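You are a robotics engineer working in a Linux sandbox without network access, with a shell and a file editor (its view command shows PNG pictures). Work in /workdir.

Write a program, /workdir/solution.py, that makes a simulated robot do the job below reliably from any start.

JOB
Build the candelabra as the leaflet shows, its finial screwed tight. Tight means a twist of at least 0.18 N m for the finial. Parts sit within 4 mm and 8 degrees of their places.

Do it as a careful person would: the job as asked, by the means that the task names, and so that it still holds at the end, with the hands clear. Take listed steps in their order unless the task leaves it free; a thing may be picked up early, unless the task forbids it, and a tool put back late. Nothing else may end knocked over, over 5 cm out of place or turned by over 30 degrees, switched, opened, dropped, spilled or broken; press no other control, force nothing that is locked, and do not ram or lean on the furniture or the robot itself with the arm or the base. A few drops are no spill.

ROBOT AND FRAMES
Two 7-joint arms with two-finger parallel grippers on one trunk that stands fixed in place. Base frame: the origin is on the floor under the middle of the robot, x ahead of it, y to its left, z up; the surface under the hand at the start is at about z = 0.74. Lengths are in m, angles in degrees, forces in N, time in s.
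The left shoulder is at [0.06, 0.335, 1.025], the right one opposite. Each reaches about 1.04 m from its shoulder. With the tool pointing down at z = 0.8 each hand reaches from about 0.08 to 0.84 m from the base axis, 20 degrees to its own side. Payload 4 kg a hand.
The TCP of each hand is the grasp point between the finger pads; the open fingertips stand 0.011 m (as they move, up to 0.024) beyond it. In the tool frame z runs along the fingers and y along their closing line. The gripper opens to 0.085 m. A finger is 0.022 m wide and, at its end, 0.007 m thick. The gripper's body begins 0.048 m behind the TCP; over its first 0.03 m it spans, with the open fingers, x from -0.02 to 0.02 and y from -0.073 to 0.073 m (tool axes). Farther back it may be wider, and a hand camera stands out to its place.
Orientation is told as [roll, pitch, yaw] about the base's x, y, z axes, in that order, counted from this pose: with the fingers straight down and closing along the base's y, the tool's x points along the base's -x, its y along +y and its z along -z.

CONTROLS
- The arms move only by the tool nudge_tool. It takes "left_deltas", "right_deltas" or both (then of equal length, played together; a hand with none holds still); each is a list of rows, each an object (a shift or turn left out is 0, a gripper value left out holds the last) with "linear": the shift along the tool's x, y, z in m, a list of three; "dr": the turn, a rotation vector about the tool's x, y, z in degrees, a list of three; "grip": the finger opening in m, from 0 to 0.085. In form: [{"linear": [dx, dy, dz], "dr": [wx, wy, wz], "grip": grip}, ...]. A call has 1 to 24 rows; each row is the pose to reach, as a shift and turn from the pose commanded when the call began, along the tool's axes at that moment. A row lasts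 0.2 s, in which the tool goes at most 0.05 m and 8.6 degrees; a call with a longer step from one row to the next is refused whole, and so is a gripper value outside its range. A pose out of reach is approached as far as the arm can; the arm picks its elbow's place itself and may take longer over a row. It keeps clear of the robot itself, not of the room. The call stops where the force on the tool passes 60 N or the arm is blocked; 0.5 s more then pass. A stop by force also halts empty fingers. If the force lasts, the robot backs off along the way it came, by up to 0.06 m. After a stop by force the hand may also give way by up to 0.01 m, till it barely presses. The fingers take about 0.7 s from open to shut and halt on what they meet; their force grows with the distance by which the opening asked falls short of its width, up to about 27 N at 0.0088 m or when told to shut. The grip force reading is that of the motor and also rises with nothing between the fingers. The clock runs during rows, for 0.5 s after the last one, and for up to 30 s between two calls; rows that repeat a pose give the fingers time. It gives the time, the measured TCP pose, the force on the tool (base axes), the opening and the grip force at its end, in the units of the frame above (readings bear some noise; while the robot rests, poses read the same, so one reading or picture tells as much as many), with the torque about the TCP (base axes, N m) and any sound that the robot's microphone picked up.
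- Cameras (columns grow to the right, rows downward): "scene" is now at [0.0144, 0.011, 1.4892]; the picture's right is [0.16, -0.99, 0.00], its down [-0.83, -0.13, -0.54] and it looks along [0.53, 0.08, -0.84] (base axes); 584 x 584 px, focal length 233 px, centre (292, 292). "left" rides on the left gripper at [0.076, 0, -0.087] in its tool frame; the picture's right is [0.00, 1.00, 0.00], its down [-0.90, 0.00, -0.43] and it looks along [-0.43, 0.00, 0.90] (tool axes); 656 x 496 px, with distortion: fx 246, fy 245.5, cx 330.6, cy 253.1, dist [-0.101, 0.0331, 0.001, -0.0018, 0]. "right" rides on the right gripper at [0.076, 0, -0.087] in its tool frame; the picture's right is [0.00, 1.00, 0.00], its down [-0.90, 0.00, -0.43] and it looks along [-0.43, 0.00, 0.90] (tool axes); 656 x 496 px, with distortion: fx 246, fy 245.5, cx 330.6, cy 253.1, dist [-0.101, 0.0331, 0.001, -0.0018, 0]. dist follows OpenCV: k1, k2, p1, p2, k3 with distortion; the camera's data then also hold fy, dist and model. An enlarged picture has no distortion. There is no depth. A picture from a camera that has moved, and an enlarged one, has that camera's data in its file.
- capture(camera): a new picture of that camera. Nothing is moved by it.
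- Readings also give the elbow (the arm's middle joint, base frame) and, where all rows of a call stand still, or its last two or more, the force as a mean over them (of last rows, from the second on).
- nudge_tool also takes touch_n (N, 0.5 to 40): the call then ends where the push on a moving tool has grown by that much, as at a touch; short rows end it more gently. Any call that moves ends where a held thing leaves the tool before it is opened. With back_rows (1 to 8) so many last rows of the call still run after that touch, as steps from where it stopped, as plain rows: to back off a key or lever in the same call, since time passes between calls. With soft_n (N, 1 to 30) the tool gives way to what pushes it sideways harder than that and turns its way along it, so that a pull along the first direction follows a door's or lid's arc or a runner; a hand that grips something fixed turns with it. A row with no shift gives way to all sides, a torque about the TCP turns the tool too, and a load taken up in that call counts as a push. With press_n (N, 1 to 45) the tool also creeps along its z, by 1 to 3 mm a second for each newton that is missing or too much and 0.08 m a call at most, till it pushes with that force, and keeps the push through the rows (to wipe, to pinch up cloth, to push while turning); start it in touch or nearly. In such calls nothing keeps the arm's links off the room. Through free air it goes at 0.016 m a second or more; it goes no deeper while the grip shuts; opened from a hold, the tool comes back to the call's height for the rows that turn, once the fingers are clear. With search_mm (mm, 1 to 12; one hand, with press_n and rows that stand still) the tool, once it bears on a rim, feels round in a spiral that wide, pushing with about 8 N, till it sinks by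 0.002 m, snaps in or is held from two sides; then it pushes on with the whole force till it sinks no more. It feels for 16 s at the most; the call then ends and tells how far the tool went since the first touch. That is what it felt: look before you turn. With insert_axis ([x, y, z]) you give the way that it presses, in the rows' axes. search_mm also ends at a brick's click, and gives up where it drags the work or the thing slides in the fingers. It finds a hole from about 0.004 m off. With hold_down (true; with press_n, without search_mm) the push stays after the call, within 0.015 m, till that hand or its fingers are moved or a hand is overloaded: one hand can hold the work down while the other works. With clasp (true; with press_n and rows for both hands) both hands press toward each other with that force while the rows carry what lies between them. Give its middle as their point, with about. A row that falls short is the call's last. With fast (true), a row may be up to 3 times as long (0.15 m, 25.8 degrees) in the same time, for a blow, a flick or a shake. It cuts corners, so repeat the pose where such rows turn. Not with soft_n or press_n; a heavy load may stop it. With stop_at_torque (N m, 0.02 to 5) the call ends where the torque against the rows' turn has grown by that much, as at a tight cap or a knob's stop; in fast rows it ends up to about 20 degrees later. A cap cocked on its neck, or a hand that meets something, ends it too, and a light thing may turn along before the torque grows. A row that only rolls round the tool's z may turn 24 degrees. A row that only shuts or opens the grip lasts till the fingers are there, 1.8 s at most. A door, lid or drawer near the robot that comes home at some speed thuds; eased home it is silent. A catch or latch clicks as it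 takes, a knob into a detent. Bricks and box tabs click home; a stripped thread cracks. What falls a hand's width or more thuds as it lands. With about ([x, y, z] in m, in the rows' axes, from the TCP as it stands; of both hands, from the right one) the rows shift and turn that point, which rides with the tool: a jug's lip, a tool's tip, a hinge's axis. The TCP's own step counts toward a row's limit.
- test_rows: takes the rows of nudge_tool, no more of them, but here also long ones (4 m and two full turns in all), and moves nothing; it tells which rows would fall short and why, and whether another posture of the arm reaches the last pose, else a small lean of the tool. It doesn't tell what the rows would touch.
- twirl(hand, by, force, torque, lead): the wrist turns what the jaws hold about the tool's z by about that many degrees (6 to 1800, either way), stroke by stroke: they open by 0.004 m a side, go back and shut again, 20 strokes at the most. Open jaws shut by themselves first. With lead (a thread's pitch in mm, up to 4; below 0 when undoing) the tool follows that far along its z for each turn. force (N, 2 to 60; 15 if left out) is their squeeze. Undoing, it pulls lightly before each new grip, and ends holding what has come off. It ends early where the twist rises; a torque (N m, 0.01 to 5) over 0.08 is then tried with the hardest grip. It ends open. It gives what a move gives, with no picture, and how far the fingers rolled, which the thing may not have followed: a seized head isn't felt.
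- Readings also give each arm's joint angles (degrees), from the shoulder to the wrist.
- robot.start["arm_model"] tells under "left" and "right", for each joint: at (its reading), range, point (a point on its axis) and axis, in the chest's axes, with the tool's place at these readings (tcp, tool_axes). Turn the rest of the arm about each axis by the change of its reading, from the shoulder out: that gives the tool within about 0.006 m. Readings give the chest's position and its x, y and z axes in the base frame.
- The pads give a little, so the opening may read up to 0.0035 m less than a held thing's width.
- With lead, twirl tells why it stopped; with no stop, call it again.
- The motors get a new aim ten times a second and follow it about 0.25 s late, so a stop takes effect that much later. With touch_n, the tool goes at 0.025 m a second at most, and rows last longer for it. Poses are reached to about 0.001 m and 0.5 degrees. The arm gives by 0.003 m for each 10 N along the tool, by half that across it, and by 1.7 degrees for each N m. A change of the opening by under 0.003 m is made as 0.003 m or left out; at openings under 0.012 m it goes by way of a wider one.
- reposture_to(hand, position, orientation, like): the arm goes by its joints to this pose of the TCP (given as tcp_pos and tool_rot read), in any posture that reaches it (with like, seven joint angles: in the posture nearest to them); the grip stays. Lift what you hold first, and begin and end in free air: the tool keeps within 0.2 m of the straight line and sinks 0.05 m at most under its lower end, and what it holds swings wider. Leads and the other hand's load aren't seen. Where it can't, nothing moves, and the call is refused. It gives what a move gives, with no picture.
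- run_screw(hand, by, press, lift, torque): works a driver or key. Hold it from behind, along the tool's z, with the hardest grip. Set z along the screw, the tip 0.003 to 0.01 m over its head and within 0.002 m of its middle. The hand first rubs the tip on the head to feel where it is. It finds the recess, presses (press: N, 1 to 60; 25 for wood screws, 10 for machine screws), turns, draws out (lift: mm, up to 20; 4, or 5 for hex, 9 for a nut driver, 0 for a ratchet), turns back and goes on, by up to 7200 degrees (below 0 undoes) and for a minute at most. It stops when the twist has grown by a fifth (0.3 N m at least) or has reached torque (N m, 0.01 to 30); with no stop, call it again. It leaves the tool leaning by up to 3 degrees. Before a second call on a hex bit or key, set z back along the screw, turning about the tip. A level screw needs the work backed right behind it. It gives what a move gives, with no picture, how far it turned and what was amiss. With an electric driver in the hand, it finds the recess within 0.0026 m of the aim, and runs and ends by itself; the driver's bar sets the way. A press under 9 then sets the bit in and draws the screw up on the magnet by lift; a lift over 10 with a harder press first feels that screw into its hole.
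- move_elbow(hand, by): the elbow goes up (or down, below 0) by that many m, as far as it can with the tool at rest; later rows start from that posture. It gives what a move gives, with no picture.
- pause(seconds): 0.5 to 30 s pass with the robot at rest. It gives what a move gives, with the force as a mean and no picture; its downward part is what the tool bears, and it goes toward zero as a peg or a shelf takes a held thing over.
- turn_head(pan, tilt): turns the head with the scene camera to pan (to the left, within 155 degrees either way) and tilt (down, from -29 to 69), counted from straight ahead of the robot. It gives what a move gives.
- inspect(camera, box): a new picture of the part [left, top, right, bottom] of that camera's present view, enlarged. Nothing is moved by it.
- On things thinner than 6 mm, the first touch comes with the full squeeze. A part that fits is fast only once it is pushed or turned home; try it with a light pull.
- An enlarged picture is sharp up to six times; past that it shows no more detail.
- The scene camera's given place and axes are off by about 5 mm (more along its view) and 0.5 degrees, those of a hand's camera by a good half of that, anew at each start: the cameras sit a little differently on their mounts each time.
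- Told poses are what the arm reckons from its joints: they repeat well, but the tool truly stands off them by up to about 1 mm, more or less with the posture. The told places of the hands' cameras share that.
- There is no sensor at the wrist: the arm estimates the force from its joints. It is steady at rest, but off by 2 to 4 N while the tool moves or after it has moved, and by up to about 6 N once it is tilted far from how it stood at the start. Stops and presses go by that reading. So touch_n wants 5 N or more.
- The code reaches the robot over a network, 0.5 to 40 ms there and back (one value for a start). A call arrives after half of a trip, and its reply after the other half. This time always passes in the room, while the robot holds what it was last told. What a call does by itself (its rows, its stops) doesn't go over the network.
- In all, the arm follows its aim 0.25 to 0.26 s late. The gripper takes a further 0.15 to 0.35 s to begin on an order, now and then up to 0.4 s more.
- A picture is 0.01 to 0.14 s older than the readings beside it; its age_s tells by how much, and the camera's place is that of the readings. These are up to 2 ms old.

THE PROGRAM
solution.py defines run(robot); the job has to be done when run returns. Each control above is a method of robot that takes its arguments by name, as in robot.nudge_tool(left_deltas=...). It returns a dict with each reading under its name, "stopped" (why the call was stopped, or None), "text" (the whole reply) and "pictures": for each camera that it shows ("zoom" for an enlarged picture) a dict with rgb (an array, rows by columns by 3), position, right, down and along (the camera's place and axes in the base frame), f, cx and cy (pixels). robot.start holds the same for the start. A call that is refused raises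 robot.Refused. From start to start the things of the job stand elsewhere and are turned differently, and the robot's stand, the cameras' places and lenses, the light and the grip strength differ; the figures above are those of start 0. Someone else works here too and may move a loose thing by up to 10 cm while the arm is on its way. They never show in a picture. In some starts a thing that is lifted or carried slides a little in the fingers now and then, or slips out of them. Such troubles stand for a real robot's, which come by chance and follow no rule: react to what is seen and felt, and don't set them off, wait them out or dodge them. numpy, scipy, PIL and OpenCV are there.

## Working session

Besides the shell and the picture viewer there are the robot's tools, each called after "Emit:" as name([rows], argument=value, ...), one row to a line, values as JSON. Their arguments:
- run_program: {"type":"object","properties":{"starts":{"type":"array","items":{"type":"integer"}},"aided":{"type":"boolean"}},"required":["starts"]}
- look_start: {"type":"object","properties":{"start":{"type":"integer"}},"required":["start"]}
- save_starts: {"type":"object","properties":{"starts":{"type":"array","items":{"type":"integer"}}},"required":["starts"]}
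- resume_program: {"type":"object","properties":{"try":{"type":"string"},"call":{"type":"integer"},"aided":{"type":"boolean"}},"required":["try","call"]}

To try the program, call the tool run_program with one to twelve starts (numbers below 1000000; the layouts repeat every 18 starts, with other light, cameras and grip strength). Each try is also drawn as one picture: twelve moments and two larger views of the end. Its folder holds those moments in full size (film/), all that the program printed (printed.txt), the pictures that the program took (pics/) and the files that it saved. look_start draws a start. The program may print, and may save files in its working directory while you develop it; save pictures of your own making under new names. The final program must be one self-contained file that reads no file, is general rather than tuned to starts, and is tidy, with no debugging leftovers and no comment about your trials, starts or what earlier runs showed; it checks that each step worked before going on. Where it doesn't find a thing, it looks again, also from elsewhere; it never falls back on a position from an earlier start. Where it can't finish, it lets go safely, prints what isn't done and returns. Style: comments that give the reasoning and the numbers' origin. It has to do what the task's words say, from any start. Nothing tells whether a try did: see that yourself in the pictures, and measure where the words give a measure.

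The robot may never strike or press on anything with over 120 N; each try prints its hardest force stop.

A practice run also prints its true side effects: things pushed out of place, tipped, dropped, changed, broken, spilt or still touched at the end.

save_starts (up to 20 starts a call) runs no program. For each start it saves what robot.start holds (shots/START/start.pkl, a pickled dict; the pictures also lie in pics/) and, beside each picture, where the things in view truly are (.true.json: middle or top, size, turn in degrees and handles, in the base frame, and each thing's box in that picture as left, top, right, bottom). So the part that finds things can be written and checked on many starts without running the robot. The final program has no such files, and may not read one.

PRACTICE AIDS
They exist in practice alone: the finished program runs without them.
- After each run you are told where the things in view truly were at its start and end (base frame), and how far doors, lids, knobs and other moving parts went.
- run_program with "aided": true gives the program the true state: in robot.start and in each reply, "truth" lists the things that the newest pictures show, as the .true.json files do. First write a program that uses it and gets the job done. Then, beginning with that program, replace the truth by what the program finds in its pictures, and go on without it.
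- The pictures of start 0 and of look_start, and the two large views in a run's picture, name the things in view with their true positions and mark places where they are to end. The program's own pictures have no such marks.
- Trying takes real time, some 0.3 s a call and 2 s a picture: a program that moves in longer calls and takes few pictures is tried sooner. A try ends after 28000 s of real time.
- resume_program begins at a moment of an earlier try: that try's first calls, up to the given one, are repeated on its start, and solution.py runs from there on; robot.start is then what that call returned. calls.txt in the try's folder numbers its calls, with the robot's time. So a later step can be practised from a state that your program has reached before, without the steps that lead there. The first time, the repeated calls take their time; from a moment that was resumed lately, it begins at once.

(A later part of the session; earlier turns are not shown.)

```bash
cd /workdir; grep -n -i -E "start [0-9]|trial|debug|earlier run|open\(|pickle|truth|imwrite|\.save|TODO" solution.py | head -20; awk 'length>125' solution.py | wc -l; sed -n 1,80p solution.py
```

```text
0
"""Builds the candelabra of the leaflet: on the foot the ball, the hub and the finial, screwed tight;
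then four arms, four dishes and four candles.

There is no depth, so everything is found by fitting known shapes to pictures: first by colour in the
head camera's view of the whole table, then by edges from just above, before each grip. For each
part a hand and a grip are planned that reach both the part and its place without touching anything;
where there is none, the part is first stood on a free spot. Above the place one picture shows both
the held part and what it goes on, so the cameras' errors cancel. The part is lowered by touch, let
go and looked at. After any trouble the hands draw back, the table and the candelabra are looked over
anew, and the work goes on from what is really there.
"""
import contextlib
import copy
import heapq
import itertools

import cv2
import numpy as np
from scipy.spatial import ConvexHull, cKDTree
from scipy.spatial.transform import Rotation

MM = 0.001
TABLE = 0.74                      # height of the table top, from the task
X, Y, Z = np.eye(3)
DOWN = np.diag([-1.0, 1.0, -1.0])  # the tool's axes at roll = pitch = yaw = 0


# ---------------------------------------------------------------- poses (4 x 4 matrices)

def unit(v):
    v = np.asarray(v, float)
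    return v / (np.linalg.norm(v, axis=-1, keepdims=True) + 1e-12)


def pose(position=(0, 0, 0), axes=np.eye(3)):
    T = np.eye(4)
    T[:3, :3], T[:3, 3] = axes, position
    return T


def rot(axis, degrees):
    return cv2.Rodrigues(unit(axis) * np.radians(degrees))[0]


def turn(axis, degrees, about=(0, 0, 0)):
    R = rot(axis, degrees)
    return pose(about - R @ about, R)


def inverse(T):
    return pose(-T[:3, :3].T @ T[:3, 3], T[:3, :3].T)


def apply(T, points):
    return np.asarray(points) @ T[:3, :3].T + T[:3, 3]


def shifted(T, by):
    return pose(T[:3, 3] + by, T[:3, :3])


def rotation_vector(R):
    """In degrees."""
    return Rotation.from_matrix(R[:3, :3]).as_rotvec(degrees=True)


def angle(a, b):
    return np.degrees(np.arccos(np.clip(unit(a) @ unit(b), -1, 1)))


def swing(a, b):
    """The least rotation that takes direction a to direction b."""
    axis = np.cross(a, b)
    return rot(axis if np.linalg.norm(axis) > 1e-9 else np.cross(a, [0.6, 0.48, 0.64]), angle(a, b))


def heading(v):
    return np.degrees(np.arctan2(v[1], v[0]))
```

```bash
cd /workdir; cat dev/src/80_job.py
```

```text
# ---------------------------------------------------------------- the job

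QUARTER = sorted(range(-40, 41, 10), key=abs)  # turns that cover the hub's quarter-turn symmetry


class Job(Bench):

    def __init__(self, robot):
        super().__init__(robot)
        self.ready = False  # whether the things are found and the cameras calibrated
        self.tight = False  # whether the finial has been screwed down
        self.turns = 0      # how far it has been twirled since it was put on the rod
        self.troubles = 0   # how many there have been since the last part went in
        self.used = []      # the spots where parts have been set down

    # -------- choosing what to do

    def reach(self, point):
        """The level distance of a point from the nearer shoulder."""
        return min(np.hypot(*(point[:2] - hand.shoulder[:2])) for hand in self.hands)

    def hub_turn(self):
        """The hub's heading at which the arms will be in easy reach and over nothing else."""
        around = cKDTree(Room([t for t in self.things if t.shape not in (FOOT, BALL, HUB, FINIAL, RACK)]).points[:, :2])

        def cost(yaw):
            cups = self.foot.T[:3, 3] + 0.112 * np.array([along(yaw + 90 * k) for k in range(4)])
            return max(0, max(map(self.reach, cups)) - 0.6) + 0.5 * max(0, 0.08 - around.query(cups[:, :2])[0].min())

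        return min(range(0, 90, 5), key=cost)

    def seats(self, thing):
        """The goals at which a part can be built in: each free place, at each turn that suits it."""
        goals = []
        for place in (p for p in self.places if p.shape is thing.shape and not p.part):
            T = pose(place.T[:3, 3], rot(Z, self.hub_turn())) if thing.shape is HUB else place.T
            spins = {ARM: (0,), HUB: range(0, 360, 90)}.get(thing.shape, ROUND)
            # Far candles first: later the arm would have to reach over the near ones.
            nearness = 3 * (1 - self.reach(T[:3, 3])) * (thing.shape is CANDLE)
            goals += [(T @ turn(Z, spin), place, nearness) for spin in spins]
        return goals

    def free_room(self, thing):
        """A function that tells how far a point (x, y) is from other things and from the table's edge."""
        tree = cKDTree(Room(self.others(thing)).points[:, :2])
        return lambda xy: min(tree.query(xy)[0], cv2.pointPolygonTest(self.table, tuple(xy), True))

    def spots(self, thing, up=None):
        """Goals on free stretches of the table that are in easy reach: upright, or with its own direction `up` on top."""
        shape, room, rated = thing.shape, self.free_room(thing), []
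        size = 0.02 if shape is CANDLE and up is None else shape.radius
        for xy in itertools.product(np.arange(0.25, 0.72, 0.03), np.arange(-0.45, 0.46, 0.03)):
            if (free := room(xy)) > 0.02 + min(size, 0.035):
                reach = [np.hypot(*(xy - hand.shoulder[:2])) for hand in self.hands]
                under_the_arms = np.hypot(*(xy - self.foot.middle[:2])) < 0.16 + size
                # A spot that was used before may be the reason why the part has to be moved again.
                again = sum(np.hypot(*(xy - other)) < 0.1 for other in self.used)
                rated.append((8 * max(0.06 + size - free, 0) + 3 * max(abs(min(reach) - 0.5) - 0.1, 0) + under_the_arms
                              + 0.5 * again + np.hypot(*(xy - thing.middle[:2])), max(reach) < 0.68, xy))
        chosen = []
        for cost, shared, xy in sorted(rated):  # closer together where a part can pass from hand to hand
            if all(np.hypot(*np.subtract(xy, other)) > (0.04 if shared else 0.08) for _, other in chosen):
                chosen.append((cost, xy))
        up, around = shape.upright if up is None else up, Room(self.others(thing))
        goals = [(resting(shape, up, yaw, xy), None, cost) for cost, xy in chosen for yaw in ROUND]
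        return [goal for goal in goals if around.distance(apply(goal[0], shape.cloud[::4])) > 0.018]

    def twirl_strain(self, hand, axis):
        """How awkward it is for a hand to hold the finial straight over the start of the thread."""
        return hand.strain_about(hand.compose(np.r_[axis[:2], TABLE + 0.186], -Z, 0))

    def stands(self, foot, behind=None):
        """Goals for the foot at which the finial can be twirled and to which the straight way is free.

        If a part is `behind` the foot, they are 5 cm farther from it.
        """
        room, goals = self.free_room(foot), []
        for bearing in ROUND:
            for distance in np.arange(0.01, 0.2, 0.01):
                T = shifted(foot.T, distance * along(bearing))
                if room(T[:2, 3]) < 0.078:  # its radius is 0.07
                    break
                strain = min(self.twirl_strain(hand, T[:3, 3]) for hand in self.hands)
                if strain < 0.7 and (not behind or apart(T, behind.T)[0] > apart(foot.T, behind.T)[0] + 0.05):
                    goals.append((T, None, strain + 10 * distance))
        return goals

    def onward(self, thing, goals, finals):
        """Those goals on the table from which a part could go on to one of the final ones, with that cost added."""
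        if not goals or not finals:
            return []
        poses, ends = (np.array([goal[0] for goal in some]) for some in (goals, finals))
        room, costs = Room(self.others(thing)), np.full(len(goals), np.inf)
        grips = [grip for grip in grips_of(Thing(thing.shape, poses[0])) if grip.fine or finals[0][1] is None]
        for hand, grip in itertools.product(self.hands, grips):
            puts = ends @ grip.tool
            strains = hand.strain_about(puts)
            for k in np.argsort(strains)[:4]:
                if np.isfinite(strains[k]) and room.clearance(hand, puts[k], grip.width + 0.009) > 3 * MM:
                    costs = np.minimum(costs, hand.strain_about(poses @ grip.tool) + strains[k] + grip.cost)
                    break
        return [(T, None, cost + more) for (T, _, cost), more in zip(goals, costs) if np.isfinite(more)]

    def first_plan(self, thing, goals):
        """The best plan that the robot itself thinks it can follow."""
        room = Room(self.others(thing))
        for plan in itertools.islice(plans(self.hands, thing, goals, self.others(thing), self.troubles), 30):
            hand, lift = plan.hand, plan.lift(plan.pick)
            if hand.held is thing:
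                there, start = [], hand.tool
            elif there := next(Room(self.things).routes(hand, hand.tool, hand.hover(plan.pick), plan.opening), None):
                there, start = [*there, plan.pick, lift[0]], lift[1]
            else:
                log("  no way there", hand.side)
                continue
            load = apply(inverse(plan.grip.tool), thing.shape.cloud)
            carry = next(room.routes(hand, start, plan.over(plan.put), plan.grip.width, load), None)
            if carry:
                self.make_room(hand)
                if hand.can_follow([*there, start, *carry, plan.put, hand.hover(plan.put)]):
                    return plan
            if not carry: log("  no carry", hand.side)
        return None

    def plan_in(self, thing):
        return self.first_plan(thing, self.stands(thing) if thing.shape is FOOT else self.seats(thing))

    def plan_aside(self, thing):
        """Stand a part up on a free spot, or else lay it where it can be stood up."""
        return self.first_plan(thing, self.spots(thing)) or self.first_plan(thing, self.spots(thing, thing.T[2, :3]))

    def plan_any(self, thing):
        """Build a part in; else stand it where that can be done; else lay it where it can be stood up."""
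        upright = self.spots(thing)
        if thing.overturned:
            # Near the table a hand can turn it by only a quarter. The hub stays on its rim; a dish, set down
            # 8 degrees past that, tips on to its base.
            rims = (unit(along(a) + 0.14 * Z * (thing.shape is DISH)) for a in range(0, 360, 45))
            goals = [goal for up in rims for goal in self.onward(thing, self.spots(thing, up)[:240], upright)]
            return self.first_plan(thing, goals) or self.plan_aside(thing)
        plan = self.plan_in(thing) or self.first_plan(thing, self.onward(thing, upright, self.seats(thing)))
        if plan or thing.tilt < 35:
            return plan
        return (self.first_plan(thing, upright)
                or self.first_plan(thing, self.onward(thing, self.spots(thing, thing.T[2, :3]), upright)))

    def in_reach(self, thing, obstacles):
        """Whether a hand could take a thing, were there only the furniture and these obstacles."""
        furniture = [t for t in self.things if t.shape in FURNITURE]
        return any(plans(self.hands, thing, [(thing.T, None, 0)], furniture + obstacles))

    def overshadowed(self):
        """The loose parts that the candelabra will stand over or in front of by the time their turn comes."""
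        whole = {}
        for place in self.places:
            T = place.part.T if place.part else whole[place.base].T @ place.offset
            T = pose(T[:3, 3], rot(Z, self.hub_turn())) if place.shape is HUB else T
            whole[place] = place.part or Thing(place.shape, T)
        for thing in self.loose():
            earlier = list(itertools.takewhile(lambda t: t.shape is not thing.shape, whole.values()))
            if len(earlier) > len(self.built) and np.hypot(*(thing.middle - self.foot.middle)[:2]) < 0.35:
                # The hub's turn is sure only once the finial is on. A hand needs 75 mm to come straight down.
                overhung = len(self.built) >= 4 and any(
                    np.hypot(*(t.cloud - thing.middle)[:, :2].T).min() < 0.075 for t in earlier if t.shape is ARM)
                if overhung or (not self.in_reach(thing, earlier) and self.in_reach(thing, [])):
                    yield thing

    def with_neighbours(self, parts, planner):
        """Some parts with their planner; then, in case they are hemmed in, their neighbours, to be set aside."""
        for part in parts:
            yield part, planner
        for part in parts:
            neighbours = [t for t in self.near(part, 0.07 + part.shape.radius) if t in self.loose()]
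            for thing in sorted(neighbours, key=lambda t: np.linalg.norm(t.middle - part.middle)):
                yield thing, self.plan_aside

    def choices(self, shape):
        """The things that might be taken next toward a part of this shape, and how each is to be planned for."""
        if shape is FOOT:
            yield from self.with_neighbours([self.foot], self.plan_in)
            return
        # The parts nearest to the foot go first, before the candelabra spreads over them.
        parts = sorted(self.loose(shape), key=lambda t: np.linalg.norm(t.middle - self.foot.middle))
        for thing in self.overshadowed():
            yield from self.with_neighbours([thing], self.plan_aside)
            if len(self.built) == 1:
                yield from self.with_neighbours([self.foot], lambda foot: self.first_plan(foot, self.stands(foot, thing)))
        yield from self.with_neighbours(parts, self.plan_any)

    # -------- taking and setting down

    def grasp(self, plan, planner):
        """Look at a thing from just above and close the fingers on it. Returns the plan that was followed."""
        thing, looked = plan.thing, False
        for _ in range(5):
            hand, hover = plan.hand, plan.hand.hover(plan.pick)
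            log("plan", thing.shape.name, hand.side, "tilt", round(angle(plan.pick[:3, 2], -Z)), round(angle(plan.put[:3, 2], -Z)), "roll", round(hand.roll(plan.pick)), round(hand.roll(plan.put)), "open", round(plan.opening, 3), round(plan.release, 3), "cost", round(plan.cost, 2), "to", np.round(plan.goal[:3, 3], 3), bool(plan.place), "rise", round(plan.rise[2], 3))
            distance, degrees = apart(hand.tool, hover)
            if looked and distance < 0.035 and degrees < 32:
                break
            self.travel(hand, hover, plan.opening)
            before = thing.T
            self.close_look(hand, thing)
            distance, degrees = apart(before, thing.T)
            if not looked or distance > 2 * MM or degrees > 3:  # else the plan has been borne out
                plan, looked = planner(thing), True
            if plan is None:
                raise Trouble(f"the {thing.shape.name} can't be taken as it lies")
        else:
            raise Trouble(f"no grip on the {thing.shape.name} bears a closer look")
        hand.move([hover, backed(plan.pick, 0.05)], 0.025, plan.opening)
        hand.move([plan.pick], 0.005, touch_n=8)
        hand.set_fingers(0)
        log("  gripped", hand.opening, posture_text(hand))
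        if not hand.grips(plan.grip.width):
            hand.set_fingers(plan.opening)
            raise Trouble(f"the fingers didn't close on the {thing.shape.name}")
        return plan

    def take(self, plan):
        """Lift a thing that has been grasped, and bring it to its goal."""
        hand, plan.thing.setbacks, plan.thing.awkward = plan.hand, 0, False
        hand.held, hand.grip, hand.hold, hand.slipped = plan.thing, plan.grip, inverse(plan.grip.tool), False
        up, back = plan.lift(hand.tool)
        hand.move([up], 0.008)
        hand.move([back], 0.02)
        self.deliver(plan)

    def shift_foot(self, plan):
        """The foot is so heavy that the arm gives by 8 mm. It is raised just clear and set down in one move."""
        hand, by, up = plan.hand, (plan.goal - self.foot.T)[:3, 3] * (1, 1, 0), 0.014 * Z
        path = [shifted(hand.tool, shift) for shift in (0, up, up + by, by)]
        try:
            hand.play(steps(path, max(4 * MM, (np.linalg.norm(by) + 0.03) / 20), 8))
        finally:
            self.foot.T = pose(np.r_[(hand.tool @ inverse(plan.grip.tool))[:2, 3], TABLE])
            self.let_go(hand, plan.release)
        self.measure(hand.look(self.foot.cloud), self.foot)

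    def lower(self, hand, goal, entry, up=Z):
        """Bring the held part down onto a goal until it touches, slowly at the mouth and at the seat."""
        put = goal @ inverse(hand.hold)
        hand.move([shifted(put, up * (entry + 0.02)), shifted(put, up * (entry + 4 * MM))], 0.015, touch_n=10)
        log("  above", np.round((hand.tool[:3, 3] - put[:3, 3]) * 1e3, 1))
        # The arm stops 0.25 s late and is 3.3 N/mm stiff: at 1 mm a row it adds 4 N to the 6 N of the touch.
        mouth = np.arange(entry + 2.5 * MM, max(entry - 5 * MM, 3 * MM), -1.5 * MM)
        shaft = np.arange(entry - 8 * MM, 4 * MM, -4 * MM)
        heights = np.r_[mouth, shaft, np.arange(3 * MM, -2.1 * MM, -1 * MM)]
        stopped = hand.play([shifted(put, up * h) for h in heights], touch_n=6)
        log("  lowered", np.round((hand.tool[:3, 3] - put[:3, 3]) * 1e3, 1), stopped and stopped[30:62], hand.readings[hand.side + "_wrist_force"], posture_text(hand))
        self.check_hold(hand)

    @staticmethod
    def check_hold(hand):
< truncated lines 257-346 >
...eak
        log("  turn", round(best[0], 2), arms and round(apart(best[1], hub.T)[1], 1))
        if best[0] < 0.3:
            return self.measure(views[0], hub, QUARTER)
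        move = best[1] @ inverse(hub.T)
        for thing in self.built[1:]:
            thing.T = move @ thing.T

    def insert(self, plan):
        """Lower the held part into its place, and ease it in if it catches. If that fails, lift it out again."""
        hand, thing, place = plan.hand, plan.thing, plan.place
        goal = self.nearest_turn(thing, place.T)
        up = goal[:3, 2]
        # The finial comes to rest on the start of the thread, 7.5 mm above its seat.
        home = 7.5 * MM if thing.shape is FINIAL else 0
        mouth = place.entry - home - 6 * MM  # higher than this, the part hasn't entered

        def height():
            self.check_hold(hand)
            return (thing.T - goal)[2, 3] - home

        self.lower(hand, goal, place.entry, up)
        caught = height() > 8 * MM
        for radius in (0, 1.5 * MM, 2.5 * MM, 0):
            before = height()
            if before < 1 * MM:
                break
            # Rocking about its axis frees a peg that has wedged; circling finds a hole from its rim.
            circling = radius * (before > mouth)
            swings = [shifted(turn(up, 2 * np.sin(k * np.pi / 3), thing.T[:3, 3]) @ hand.tool, circling * along(30 * k))
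                      for k in range(1, 13 if circling else 6)]
            hand.press(swings + [hand.tool] * 2, -up, 6)
            log("  ROCKED", radius, np.round((thing.T - goal)[:3, 3] * 1e3, 1))
            if 1 * MM < height() < mouth:
                # 9 N is about half of what tips the candelabra when it bears on a cup.
                hand.press([hand.tool] * int(np.clip(height() / MM, 6, 24)), -up, 9)
                log("  PRESSED", np.round((thing.T - goal)[:3, 3] * 1e3, 1))
        out = shifted(hand.tool, up * (mouth + 0.021 - height()))
        entered = height() < 2.5 * MM and np.hypot(*(thing.T - goal)[:2, 3]) < 4 * MM
        if entered and caught and thing.shape is ARM:  # it may have swivelled in the fingers instead of going in
            entered = self.in_hand(hand, hand.look(thing.cloud)) and height() < 8 * MM
            log("  after rocking", round(height() * 1e3, 1))
        if not entered:
            thing.setbacks += 1
            log("  SETBACK")
            return hand.move([out], 0.008)
        place.part = thing
        if thing.shape is FINIAL:
            self.turns = 0
            return self.screw(hand)
        self.let_go(hand, plan.release)
        self.confirm(hand.look(cube(thing.middle, 0.7 * thing.shape.radius)), place)

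    def twirl(self, hand, by, torque):
        """Returns how far the fingers rolled before the twist stopped them or made them slip, or None if it didn't."""
        reply = hand.call("twirl", hand=hand.side, by=by, force=20, torque=torque, lead=1.25)
        log("TWIRL", torque, reply.get("fingers rolled"), reply["stopped"], np.round(hand.tool[:3, 3], 4))
        rolled, why = abs(reply.get("fingers rolled", 0)), reply["stopped"]
        self.turns += rolled / 360
        if why and "torque" not in why and "too hard" not in why:
            raise Trouble(f"the twirling was stopped: {why}")
        return rolled if why else None

    def screw(self, hand):
        """Twirl the finial down its six turns of 1.25 mm, and tighten it.

        The twist that the arm reckons is off by up to 0.15 N m, so a stop at 0.3 counts as the seat
        only if it comes again at once. A weak grip slips before that twist; it has given all it can
        after a seventh turn. Then a stroke toward 0.45 adds a margin, and the 0.18 asked for must stop the next.
        """
        hub, finial = self.places[2].part, self.places[3]
        hand.held = None
        for _ in range(8):
            rolled = self.twirl(hand, 1800, 0.3)
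            if self.turns > 7 or (rolled is not None and rolled < 45):
                self.twirl(hand, 90, 0.45)
                if self.twirl(hand, 90, 0.18) is not None:
                    self.tight = True
                    break
        self.let_go(hand, 0.044)
        view = hand.look(cube(finial.part.middle, 0.045))
        self.measure(view, hub, QUARTER)  # the finial may have dragged it round
        self.confirm(view, finial)
        if not self.tight:
            raise Trouble("the finial isn't tight")

    def screw_again(self):
        """Bring the open fingers down round a finial that stands on the rod, and screw on."""
        finial = self.places[3].part
        hand = min(self.hands, key=lambda hand: self.twirl_strain(hand, finial.middle))
        self.travel(hand, hand.hover(hand.compose(finial.middle + 0.013 * Z, -Z, 0)), 0.044)
        self.measure(hand.look(cube(finial.middle, 0.045)), self.places[2].part)
        grip = hand.compose(np.r_[self.foot.middle[:2], finial.T[2, 3] + 0.043], -Z, 0)
        hand.move([backed(grip, 0.04), grip], 0.005, touch_n=8)
        self.screw(hand)

    # -------- checking what is built

    def sighting(self, views, place):
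        """The pose at which pictures show a place's part, or None, and whether it is seated."""
        shape = place.shape
        others = skins([t for t in self.built if t is not place.part])
        goal = self.nearest_turn(place.part, place.T) if place.part else place.T
        spin = 15 if shape in (BALL, FINIAL, HUB) else 2
        T, quality = fit_pose(shape, views, goal, spread((2.5, 2.5, 1.5), (1.5, 1.5, spin)), others=others, tries=16,
                              enough=shape.good)
        for height in place.entry * np.array([0.5, 1]) if quality < 0.7 * shape.good else ():
            perched = fit_pose(shape, views, shifted(goal, Z * height), spread(4, (8, 8, spin)), others=others, tries=10,
                               enough=shape.good)
            if perched[1] - 0.1 > quality:  # a freer fit always finds a little more
                T, quality = perched[0], perched[1] - 0.1
        off = apply(T, shape.centre) - apply(goal, shape.centre)
        log("  seated", shape.name, np.round(off * 1e3, 1), round(angle(T[:3, 2], goal[:3, 2]), 1), "q", round(quality, 2), "" if place.part else "(empty)")
        keep(views[0], [(shape, T)], "seated_" + shape.name, others)
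        if quality < 0.7 * shape.good:  # at an empty place, chance edges give up to half of a good fit
            return None, False
        # A seated arm droops by 1.3 mm. A part can't be beside its seat and as low, so the height tells most.
        seated = (off[2] < (2 if shape is ARM else 3) * MM and np.linalg.norm(off) < 7 * MM
                  and angle(T[:3, 2], goal[:3, 2]) < 7)
        return (goal if seated and shape is not ARM else T), seated

    def confirm(self, view, place):
        """Check a part that has just gone in. It stays on the record till an audit says otherwise."""
        T, seated = self.sighting([view], place)
        if not seated:
            raise Trouble(f"the {place.shape.name} isn't seen sitting in its place")
        place.part.T, place.lasting = T, place.shape is BALL

    def record(self, place, T, seated):
        """Note what was seen at a place. A part that is there but askew counts as loose, and is returned in a list."""
        thing, place.part = place.part or Thing(place.shape, T), None
        self.things = self.others(thing)
        if place.shape is FINIAL and not seated:
            self.tight = False
        if T is None:
            return []
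        threaded = place.shape is FINIAL and angle(T[:3, 2], Z) < 7 and np.hypot(*(T - place.T)[:2, 3]) < 3 * MM
        thing.T, place.part = T, thing if seated or threaded else None
        self.things.append(thing)
        return [] if place.part else [thing]

    def look_down(self, point, half, distance, slant, rolls):
        """Views of a point from above and from several sides."""
        hand, views = self.nearer_hand(point), []
        for roll in rolls:
            self.travel(hand, self.viewpoint(hand, point, distance, roll, (slant, 0)), FULL)
            views.append(hand.look(cube(point, half)))
        return views

    def audit(self):
        """Look the candelabra over and bring the record up to date. Returns the parts that sit on it askew."""
        views = self.look_down(self.foot.T[:3, 3] + 0.17 * Z, (0.11, 0.11, 0.08), 0.27, 0.17, (-50, 50))
        self.measure(views[0], self.foot)
        if self.places[2].part:
            self.measure_turn(views)
        askew = []
        for place in self.places[:0:-1]:
            # What bears a seated part is seated itself.
            bearing = any(p.part for p in self.places if p.base is place or p is place.cover)
            if place.part and not bearing and not place.lasting:
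                T, seated = self.sighting(views, place)
                if not seated:  # nothing comes off the record on one look
                    middle = apply(place.T, place.shape.centre)
                    T, seated = self.sighting(self.look_down(middle, place.shape.radius, 0.2, 0.4, (80, -80)), place)
                askew += self.record(place, T, seated)
        for place in self.places[1:]:  # a part that slipped from the fingers may have dropped into its place
            if not place.part and place.shape is self.wanted() and not askew:
                askew += self.record(place, *self.sighting(views, place))
        return askew

    # -------- the course of the work

    def prepare(self):
        for hand in self.hands:
            hand.untangle()
        self.survey()
        self.sweep()
        if FOOT in self.missing():
            raise Trouble("the foot isn't to be found")
        self.places[0].part = self.foot or self.loose(FOOT)[0]
        feet = [self.calibrate(hand) for hand in self.hands[::-1]]
        self.head_error = (np.mean(feet, axis=0) - self.foot.T[:3, 3]) * (1, 1, 0)
        for thing in self.things:
            thing.T = shifted(thing.T, self.head_error)
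        self.foot.T = pose(np.mean(feet, axis=0))
        self.table = self.table + self.head_error[:2].astype(np.float32)
        self.ready = True

    def wanted(self):
        """The shape that has to be handled next, if any."""
        if len(self.built) == 1 and min(self.twirl_strain(hand, self.foot.middle) for hand in self.hands) > 0.9:
            return FOOT
        return next((p.shape for p in self.places if not p.part or (p.shape is FINIAL and not self.tight)), None)

    def advance(self):
        """Take one part one stage further."""
        shape = self.wanted()
        for hand in self.hands:
            hand.untangle()
        if hand := self.holder:
            thing = hand.held
            plan = (thing.shape is shape and thing.setbacks < 3 and self.plan_in(thing)) or self.plan_aside(thing)
            if not plan:
                raise Trouble(f"the {thing.shape.name} can't be put anywhere")
            return self.deliver(plan)
        if self.places[3].part and not self.tight:
            return self.screw_again()
        for thing, planner in self.choices(shape):
            if plan := planner(thing):
                return (self.shift_foot if thing is self.foot else self.take)(self.grasp(plan, planner))
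        if all(thing.awkward for thing in self.loose(shape)):
            raise Trouble(f"no {shape.name} is to be found" if shape in self.missing() else f"no {shape.name} can be taken")
        for thing in self.loose(shape):
            thing.awkward = True
            if not thing.examined:  # from afar it may only have seemed hemmed in
                hand = self.nearer_hand(thing.middle)
                self.travel(hand, self.viewpoint(hand, thing.middle, 0.22, slant=(0.4, 0)), FULL)
                self.close_look(hand, thing)

    def draw_back(self, hand):
        """Get a hand, and what it still holds, out from between the things."""
        if hand.held:
            hand.set_fingers(0)
            if hand.opening < 3 * MM:  # the part has fallen out
                hand.held = None
            elif hand.slipped:  # the fingers have caught it again, and it isn't known how far it hangs out
                self.set_down_here(hand)
        room = Room(self.others(hand.held))
        if hand.held:
            hand.held.setbacks += 1
            hand.move([shifted(hand.tool, room.rise(hand.held))], 0.008)
        if room.clearance(hand, hand.tool, hand.opening) < 0.02:
            hand.move([backed(hand.tool, 0.05)], 0.01)
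        hand.untangle()

    def recover(self):
        """Bring the hands clear, and find out anew where everything is."""
        for hand in self.hands:
            with contextlib.suppress(Trouble):  # as far as it gets; the next move plans from there
                self.draw_back(hand)
        view = self.head_view()
        self.find_fixtures(view)
        unseen = self.find_parts(view, self.audit())
        if (hand := self.holder) and (plan := self.plan_aside(hand.held)):
            self.deliver(plan)
        if not self.holder:
            self.sweep([thing.middle for thing in unseen])

    def leave(self, hand):
        """Set down what a hand still holds, on a free spot or else straight below, and park the hand."""
        with contextlib.suppress(Trouble):
            if hand.held and (plan := self.plan_aside(hand.held)):
                self.deliver(plan)
        with contextlib.suppress(Trouble):
            if hand.held:
                self.set_down_here(hand)
            self.travel(hand, hand.park)

    def build(self):
        """Work on until a last look finds all built, or until fifteen steps in a row have added nothing."""
        best = idle = 0
        troubled = done = False
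        while idle < 15 and not done:
            if self.ready and not troubled and not self.holder: checkpoint(self)
            try:
                if not self.ready:
                    self.prepare()
                elif troubled:
                    self.recover()
                troubled = False
                if self.wanted():
                    self.advance()
                else:
                    self.audit()
                    done = not self.wanted()
            except (Trouble, ValueError, cv2.error) as trouble:  # the last two: a picture with nothing to compute on
                print("Looking again:", trouble)
                log("TROUBLE", trouble)
                troubled = True
                self.troubles += 1
            idle += 1
            if len(self.built) > best:
                best, idle, self.troubles = len(self.built), 0, 0
        for hand in sorted(self.hands, key=lambda hand: hand is not self.holder):
            self.leave(hand)
        undone = [f"place the {p.shape.name}" for p in self.places if not p.part] + ["tighten the finial"] * (not self.tight)
        print("Not done: " + ", ".join(undone or ["the last check"]) + "." if not done else "The candelabra is built.")


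def run(robot):
    Job(robot).build()
```

```bash
cd /workdir; cat runs/043_start83/printed.txt | head -40; sed -n '425,492p' runs/043_start83/calls.txt | cut -c1-260
```

```text
Looking again: the left hand didn't arrive: stopped in row 3 (left hand): the held thing left the tool; the commanded pose is now the measured one
Looking again: the left hand didn't arrive: it fell short
Looking again: the arm isn't where it was
Looking again: no arm is to be found
Looking again: the left hand didn't arrive: stopped in row 8 (left hand): the force on the tool changed by as much as was asked; the commanded pose now lies on the row's line, as far along as the tool got
Looking again: no arm is to be found
Looking again: the left hand didn't arrive: stopped in row 9 (left hand): the force on the tool changed by as much as was asked; the commanded pose now lies on the row's line, as far along as the tool got
Looking again: no arm is to be found
Looking again: no arm is to be found
Looking again: no arm is to be found
Looking again: the left hand didn't arrive: stopped in row 10 (left hand): the force on the tool changed by as much as was asked; the commanded pose now lies on the row's line, as far along as the tool got
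Not done: place the arm, place the dish, place the candle, place the candle, place the candle.
425 915.1 s nudge_tool
426 916.6 s nudge_tool
427 917.6 s pause
428 917.6 s inspect
429 918.6 s test_rows
430 918.7 s test_rows
431 921.4 s nudge_tool
432 922.4 s pause
433 922.4 s inspect
434 923.5 s test_rows
435 924.4 s nudge_tool
436 926.9 s nudge_tool
437 928.0 s nudge_tool
438 929.5 s nudge_tool
439 930.4 s nudge_tool
440 930.7 s test_rows
441 934.7 s nudge_tool
442 935.7 s pause
443 935.8 s inspect
444 939.5 s nudge_tool
445 941.1 s nudge_tool
446 943.0 s nudge_tool
447 946.3 s nudge_tool
448 949.6 s nudge_tool
449 951.5 s nudge_tool
450 952.4 s nudge_tool
451 953.2 s nudge_tool
452 953.2 s test_rows
453 953.3 s test_rows
454 954.5 s nudge_tool
455 955.5 s pause
456 955.5 s inspect
457 959.0 s nudge_tool
458 960.6 s nudge_tool
459 962.5 s nudge_tool
460 965.8 s nudge_tool
461 967.5 s nudge_tool
462 969.4 s nudge_tool
463 971.1 s nudge_tool
464 973.0 s nudge_tool
465 974.7 s nudge_tool
466 976.0 s nudge_tool
467 976.8 s nudge_tool
468 976.8 s test_rows
469 976.9 s test_rows
470 978.1 s nudge_tool
471 979.1 s pause
472 979.1 s inspect
473 982.2 s nudge_tool
474 984.1 s nudge_tool
475 986.0 s nudge_tool
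476 989.3 s nudge_tool
477 992.6 s nudge_tool
478 995.1 s nudge_tool
479 997.0 s nudge_tool
480 998.7 s nudge_tool
481 1000.0 s nudge_tool
482 1000.8 s nudge_tool
483 1001.5 s nudge_tool
484 1001.6 s test_rows
485 1006.1 s nudge_tool
486 1007.1 s turn_head
487 1007.1 s inspect
488 1007.1 s inspect
489 1007.1 s inspect
490 1007.1 s inspect
491 1007.1 s inspect
492 1007.1 s inspect
```

```bash
cd /workdir; sed -n 250,350p dev/src/80_job.py
```

```text
        heights = np.r_[mouth, shaft, np.arange(3 * MM, -2.1 * MM, -1 * MM)]
        stopped = hand.play([shifted(put, up * h) for h in heights], touch_n=6)
        log("  lowered", np.round((hand.tool[:3, 3] - put[:3, 3]) * 1e3, 1), stopped and stopped[30:62], hand.readings[hand.side + "_wrist_force"], posture_text(hand))
        self.check_hold(hand)

    @staticmethod
    def check_hold(hand):
        hand.slipped |= not hand.grips(hand.grip.width)
        if hand.slipped:
            raise Trouble(f"the {hand.held.shape.name} has slipped in the fingers")

    @staticmethod
    def let_go(hand, opening):
        """Open the fingers and draw them back; the part stays where it was held."""
        hand.held = None
        hand.set_fingers(opening)
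        hand.move([backed(hand.tool, 0.03), hand.hover(hand.tool)], 0.02)

    @staticmethod
    def nearest_turn(thing, goal):
        """A round part fits at any turn about its axis: keep the one it has."""
        if thing.shape is ARM:
            return goal
        return pose(goal[:3, 3], swing(thing.T[:3, 2], goal[:3, 2]) @ thing.T[:3, :3])

    def deliver(self, plan):
        """Carry the held part to its goal, and aim by one picture that shows them both."""
        hand, thing, place = plan.hand, plan.thing, plan.place
        self.travel(hand, plan.over(plan.put))
        target = place.base.part.cloud if place else apply(plan.goal, thing.shape.cloud)
        view = hand.look(np.r_[thing.cloud, target])
        seen = self.in_hand(hand, view)
        distance, degrees = apart(inverse(hand.hold), plan.grip.tool)
        if distance > 5 * MM or degrees > 6 or (place and not present_grip(hand).fine):
            log("  SLID", round(distance * 1e3, 1), round(degrees, 1))
            return  # it has slid too far for this plan's clearances
        if place is None:
            keep(view, [(thing.shape, thing.T)], "down_" + thing.shape.name)
            self.set_down(plan, seen and thing.setbacks < 2)
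        elif seen:
            self.measure(view, place.base.part)
            self.insert(plan)
        else:
            thing.setbacks += 2

    def set_down(self, plan, sure):
        """If it isn't sure how the part sits in the fingers, it may hang lower, and the table is felt for from higher up."""
        hand, thing = plan.hand, plan.thing
        goal = self.nearest_turn(thing, plan.goal)
        self.lower(hand, goal, 0 if sure else 0.03)
        if sure and (thing.T - goal)[2, 3] > 8 * MM:
            raise Trouble(f"something is in the way where the {thing.shape.name} was to be set down")
        self.let_go(hand, plan.release)
        self.used.append(thing.middle[:2])

    def set_down_here(self, hand):
        """Lower what a hand holds straight down till it touches, and let go of it."""
        drop = hand.held.cloud[:, 2].min() - TABLE + 2 * MM
        hand.play(steps([hand.tool, shifted(hand.tool, -drop * Z)], 2 * MM, 8), touch_n=6)
        self.let_go(hand, min(hand.opening + 0.012, FULL))

    # -------- building in

    def measure(self, view, base, turns=None):
        """Fit a built part, and carry the rest of the candelabra along. A hub is tried at `turns`, if given."""
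        others = skins([t for t in self.built if t is not base] + [hand.held for hand in self.hands if hand.held])
        # Foot and hub stand level at known heights; an arm hangs in its socket with some play.
        level = spread((3, 3, 0.01), (0.01, 0.01, 3 if turns else 0.01))
        sigma = spread((3, 3, 0.3), (0.4, 0.4, 2)) if base.shape is ARM else level
        T, quality = max((fit_pose(base.shape, [view], base.T @ turn(Z, degrees), sigma, others=others, tries=10, enough=0.5)
                          for degrees in turns or (0,)), key=lambda f: f[1])
        log("  base", base.shape.name, np.round((T - base.T)[:3, 3] * 1e3, 1), round(apart(T, base.T)[1], 1), "at", np.round(T[:3, 3], 4), "q", round(quality, 2))
        keep(view, [(base.shape, T)] + [(h.held.shape, h.held.T) for h in self.hands if h.held], "over_" + base.shape.name, others)
        if quality < 0.3:
            raise Trouble(f"the {base.shape.name} isn't where it was")
        if base.shape is ARM:
            move, riders = T @ inverse(base.T), [p.part for p in self.places[1:] if p.part and p.base.part is base]
        else:
            move, riders = pose((T - base.T)[:3, 3] * (1, 1, 0)), self.built
        for thing in riders:
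            thing.T = move @ thing.T
        base.T = T

    def measure_turn(self, views):
        """Find how the hub is turned: by its arms, which show that far better, or else by its sockets."""
        hub = self.places[2].part
        arms = [p.offset for p in self.places if p.shape is ARM and p.part]
        best = 0, None
        for degrees in sorted(range(-180, 180, 4), key=abs) if arms else ():
            def moved(x):
                return shifted(hub.T, (x[0], x[1], 0)) @ turn(Z, degrees + x[2])

            x, quality = fit(ARM, [v for v in views for _ in arms],
                             lambda x: [inverse(v.T) @ moved(x) @ arm for v in views for arm in arms], np.array([MM, MM, 3]))
            best = max(best, (quality, moved(x)), key=lambda f: f[0])
            if quality > 0.45:
                break
        log("  turn", round(best[0], 2), arms and round(apart(best[1], hub.T)[1], 1))
        if best[0] < 0.3:
            return self.measure(views[0], hub, QUARTER)
        move = best[1] @ inverse(hub.T)
```

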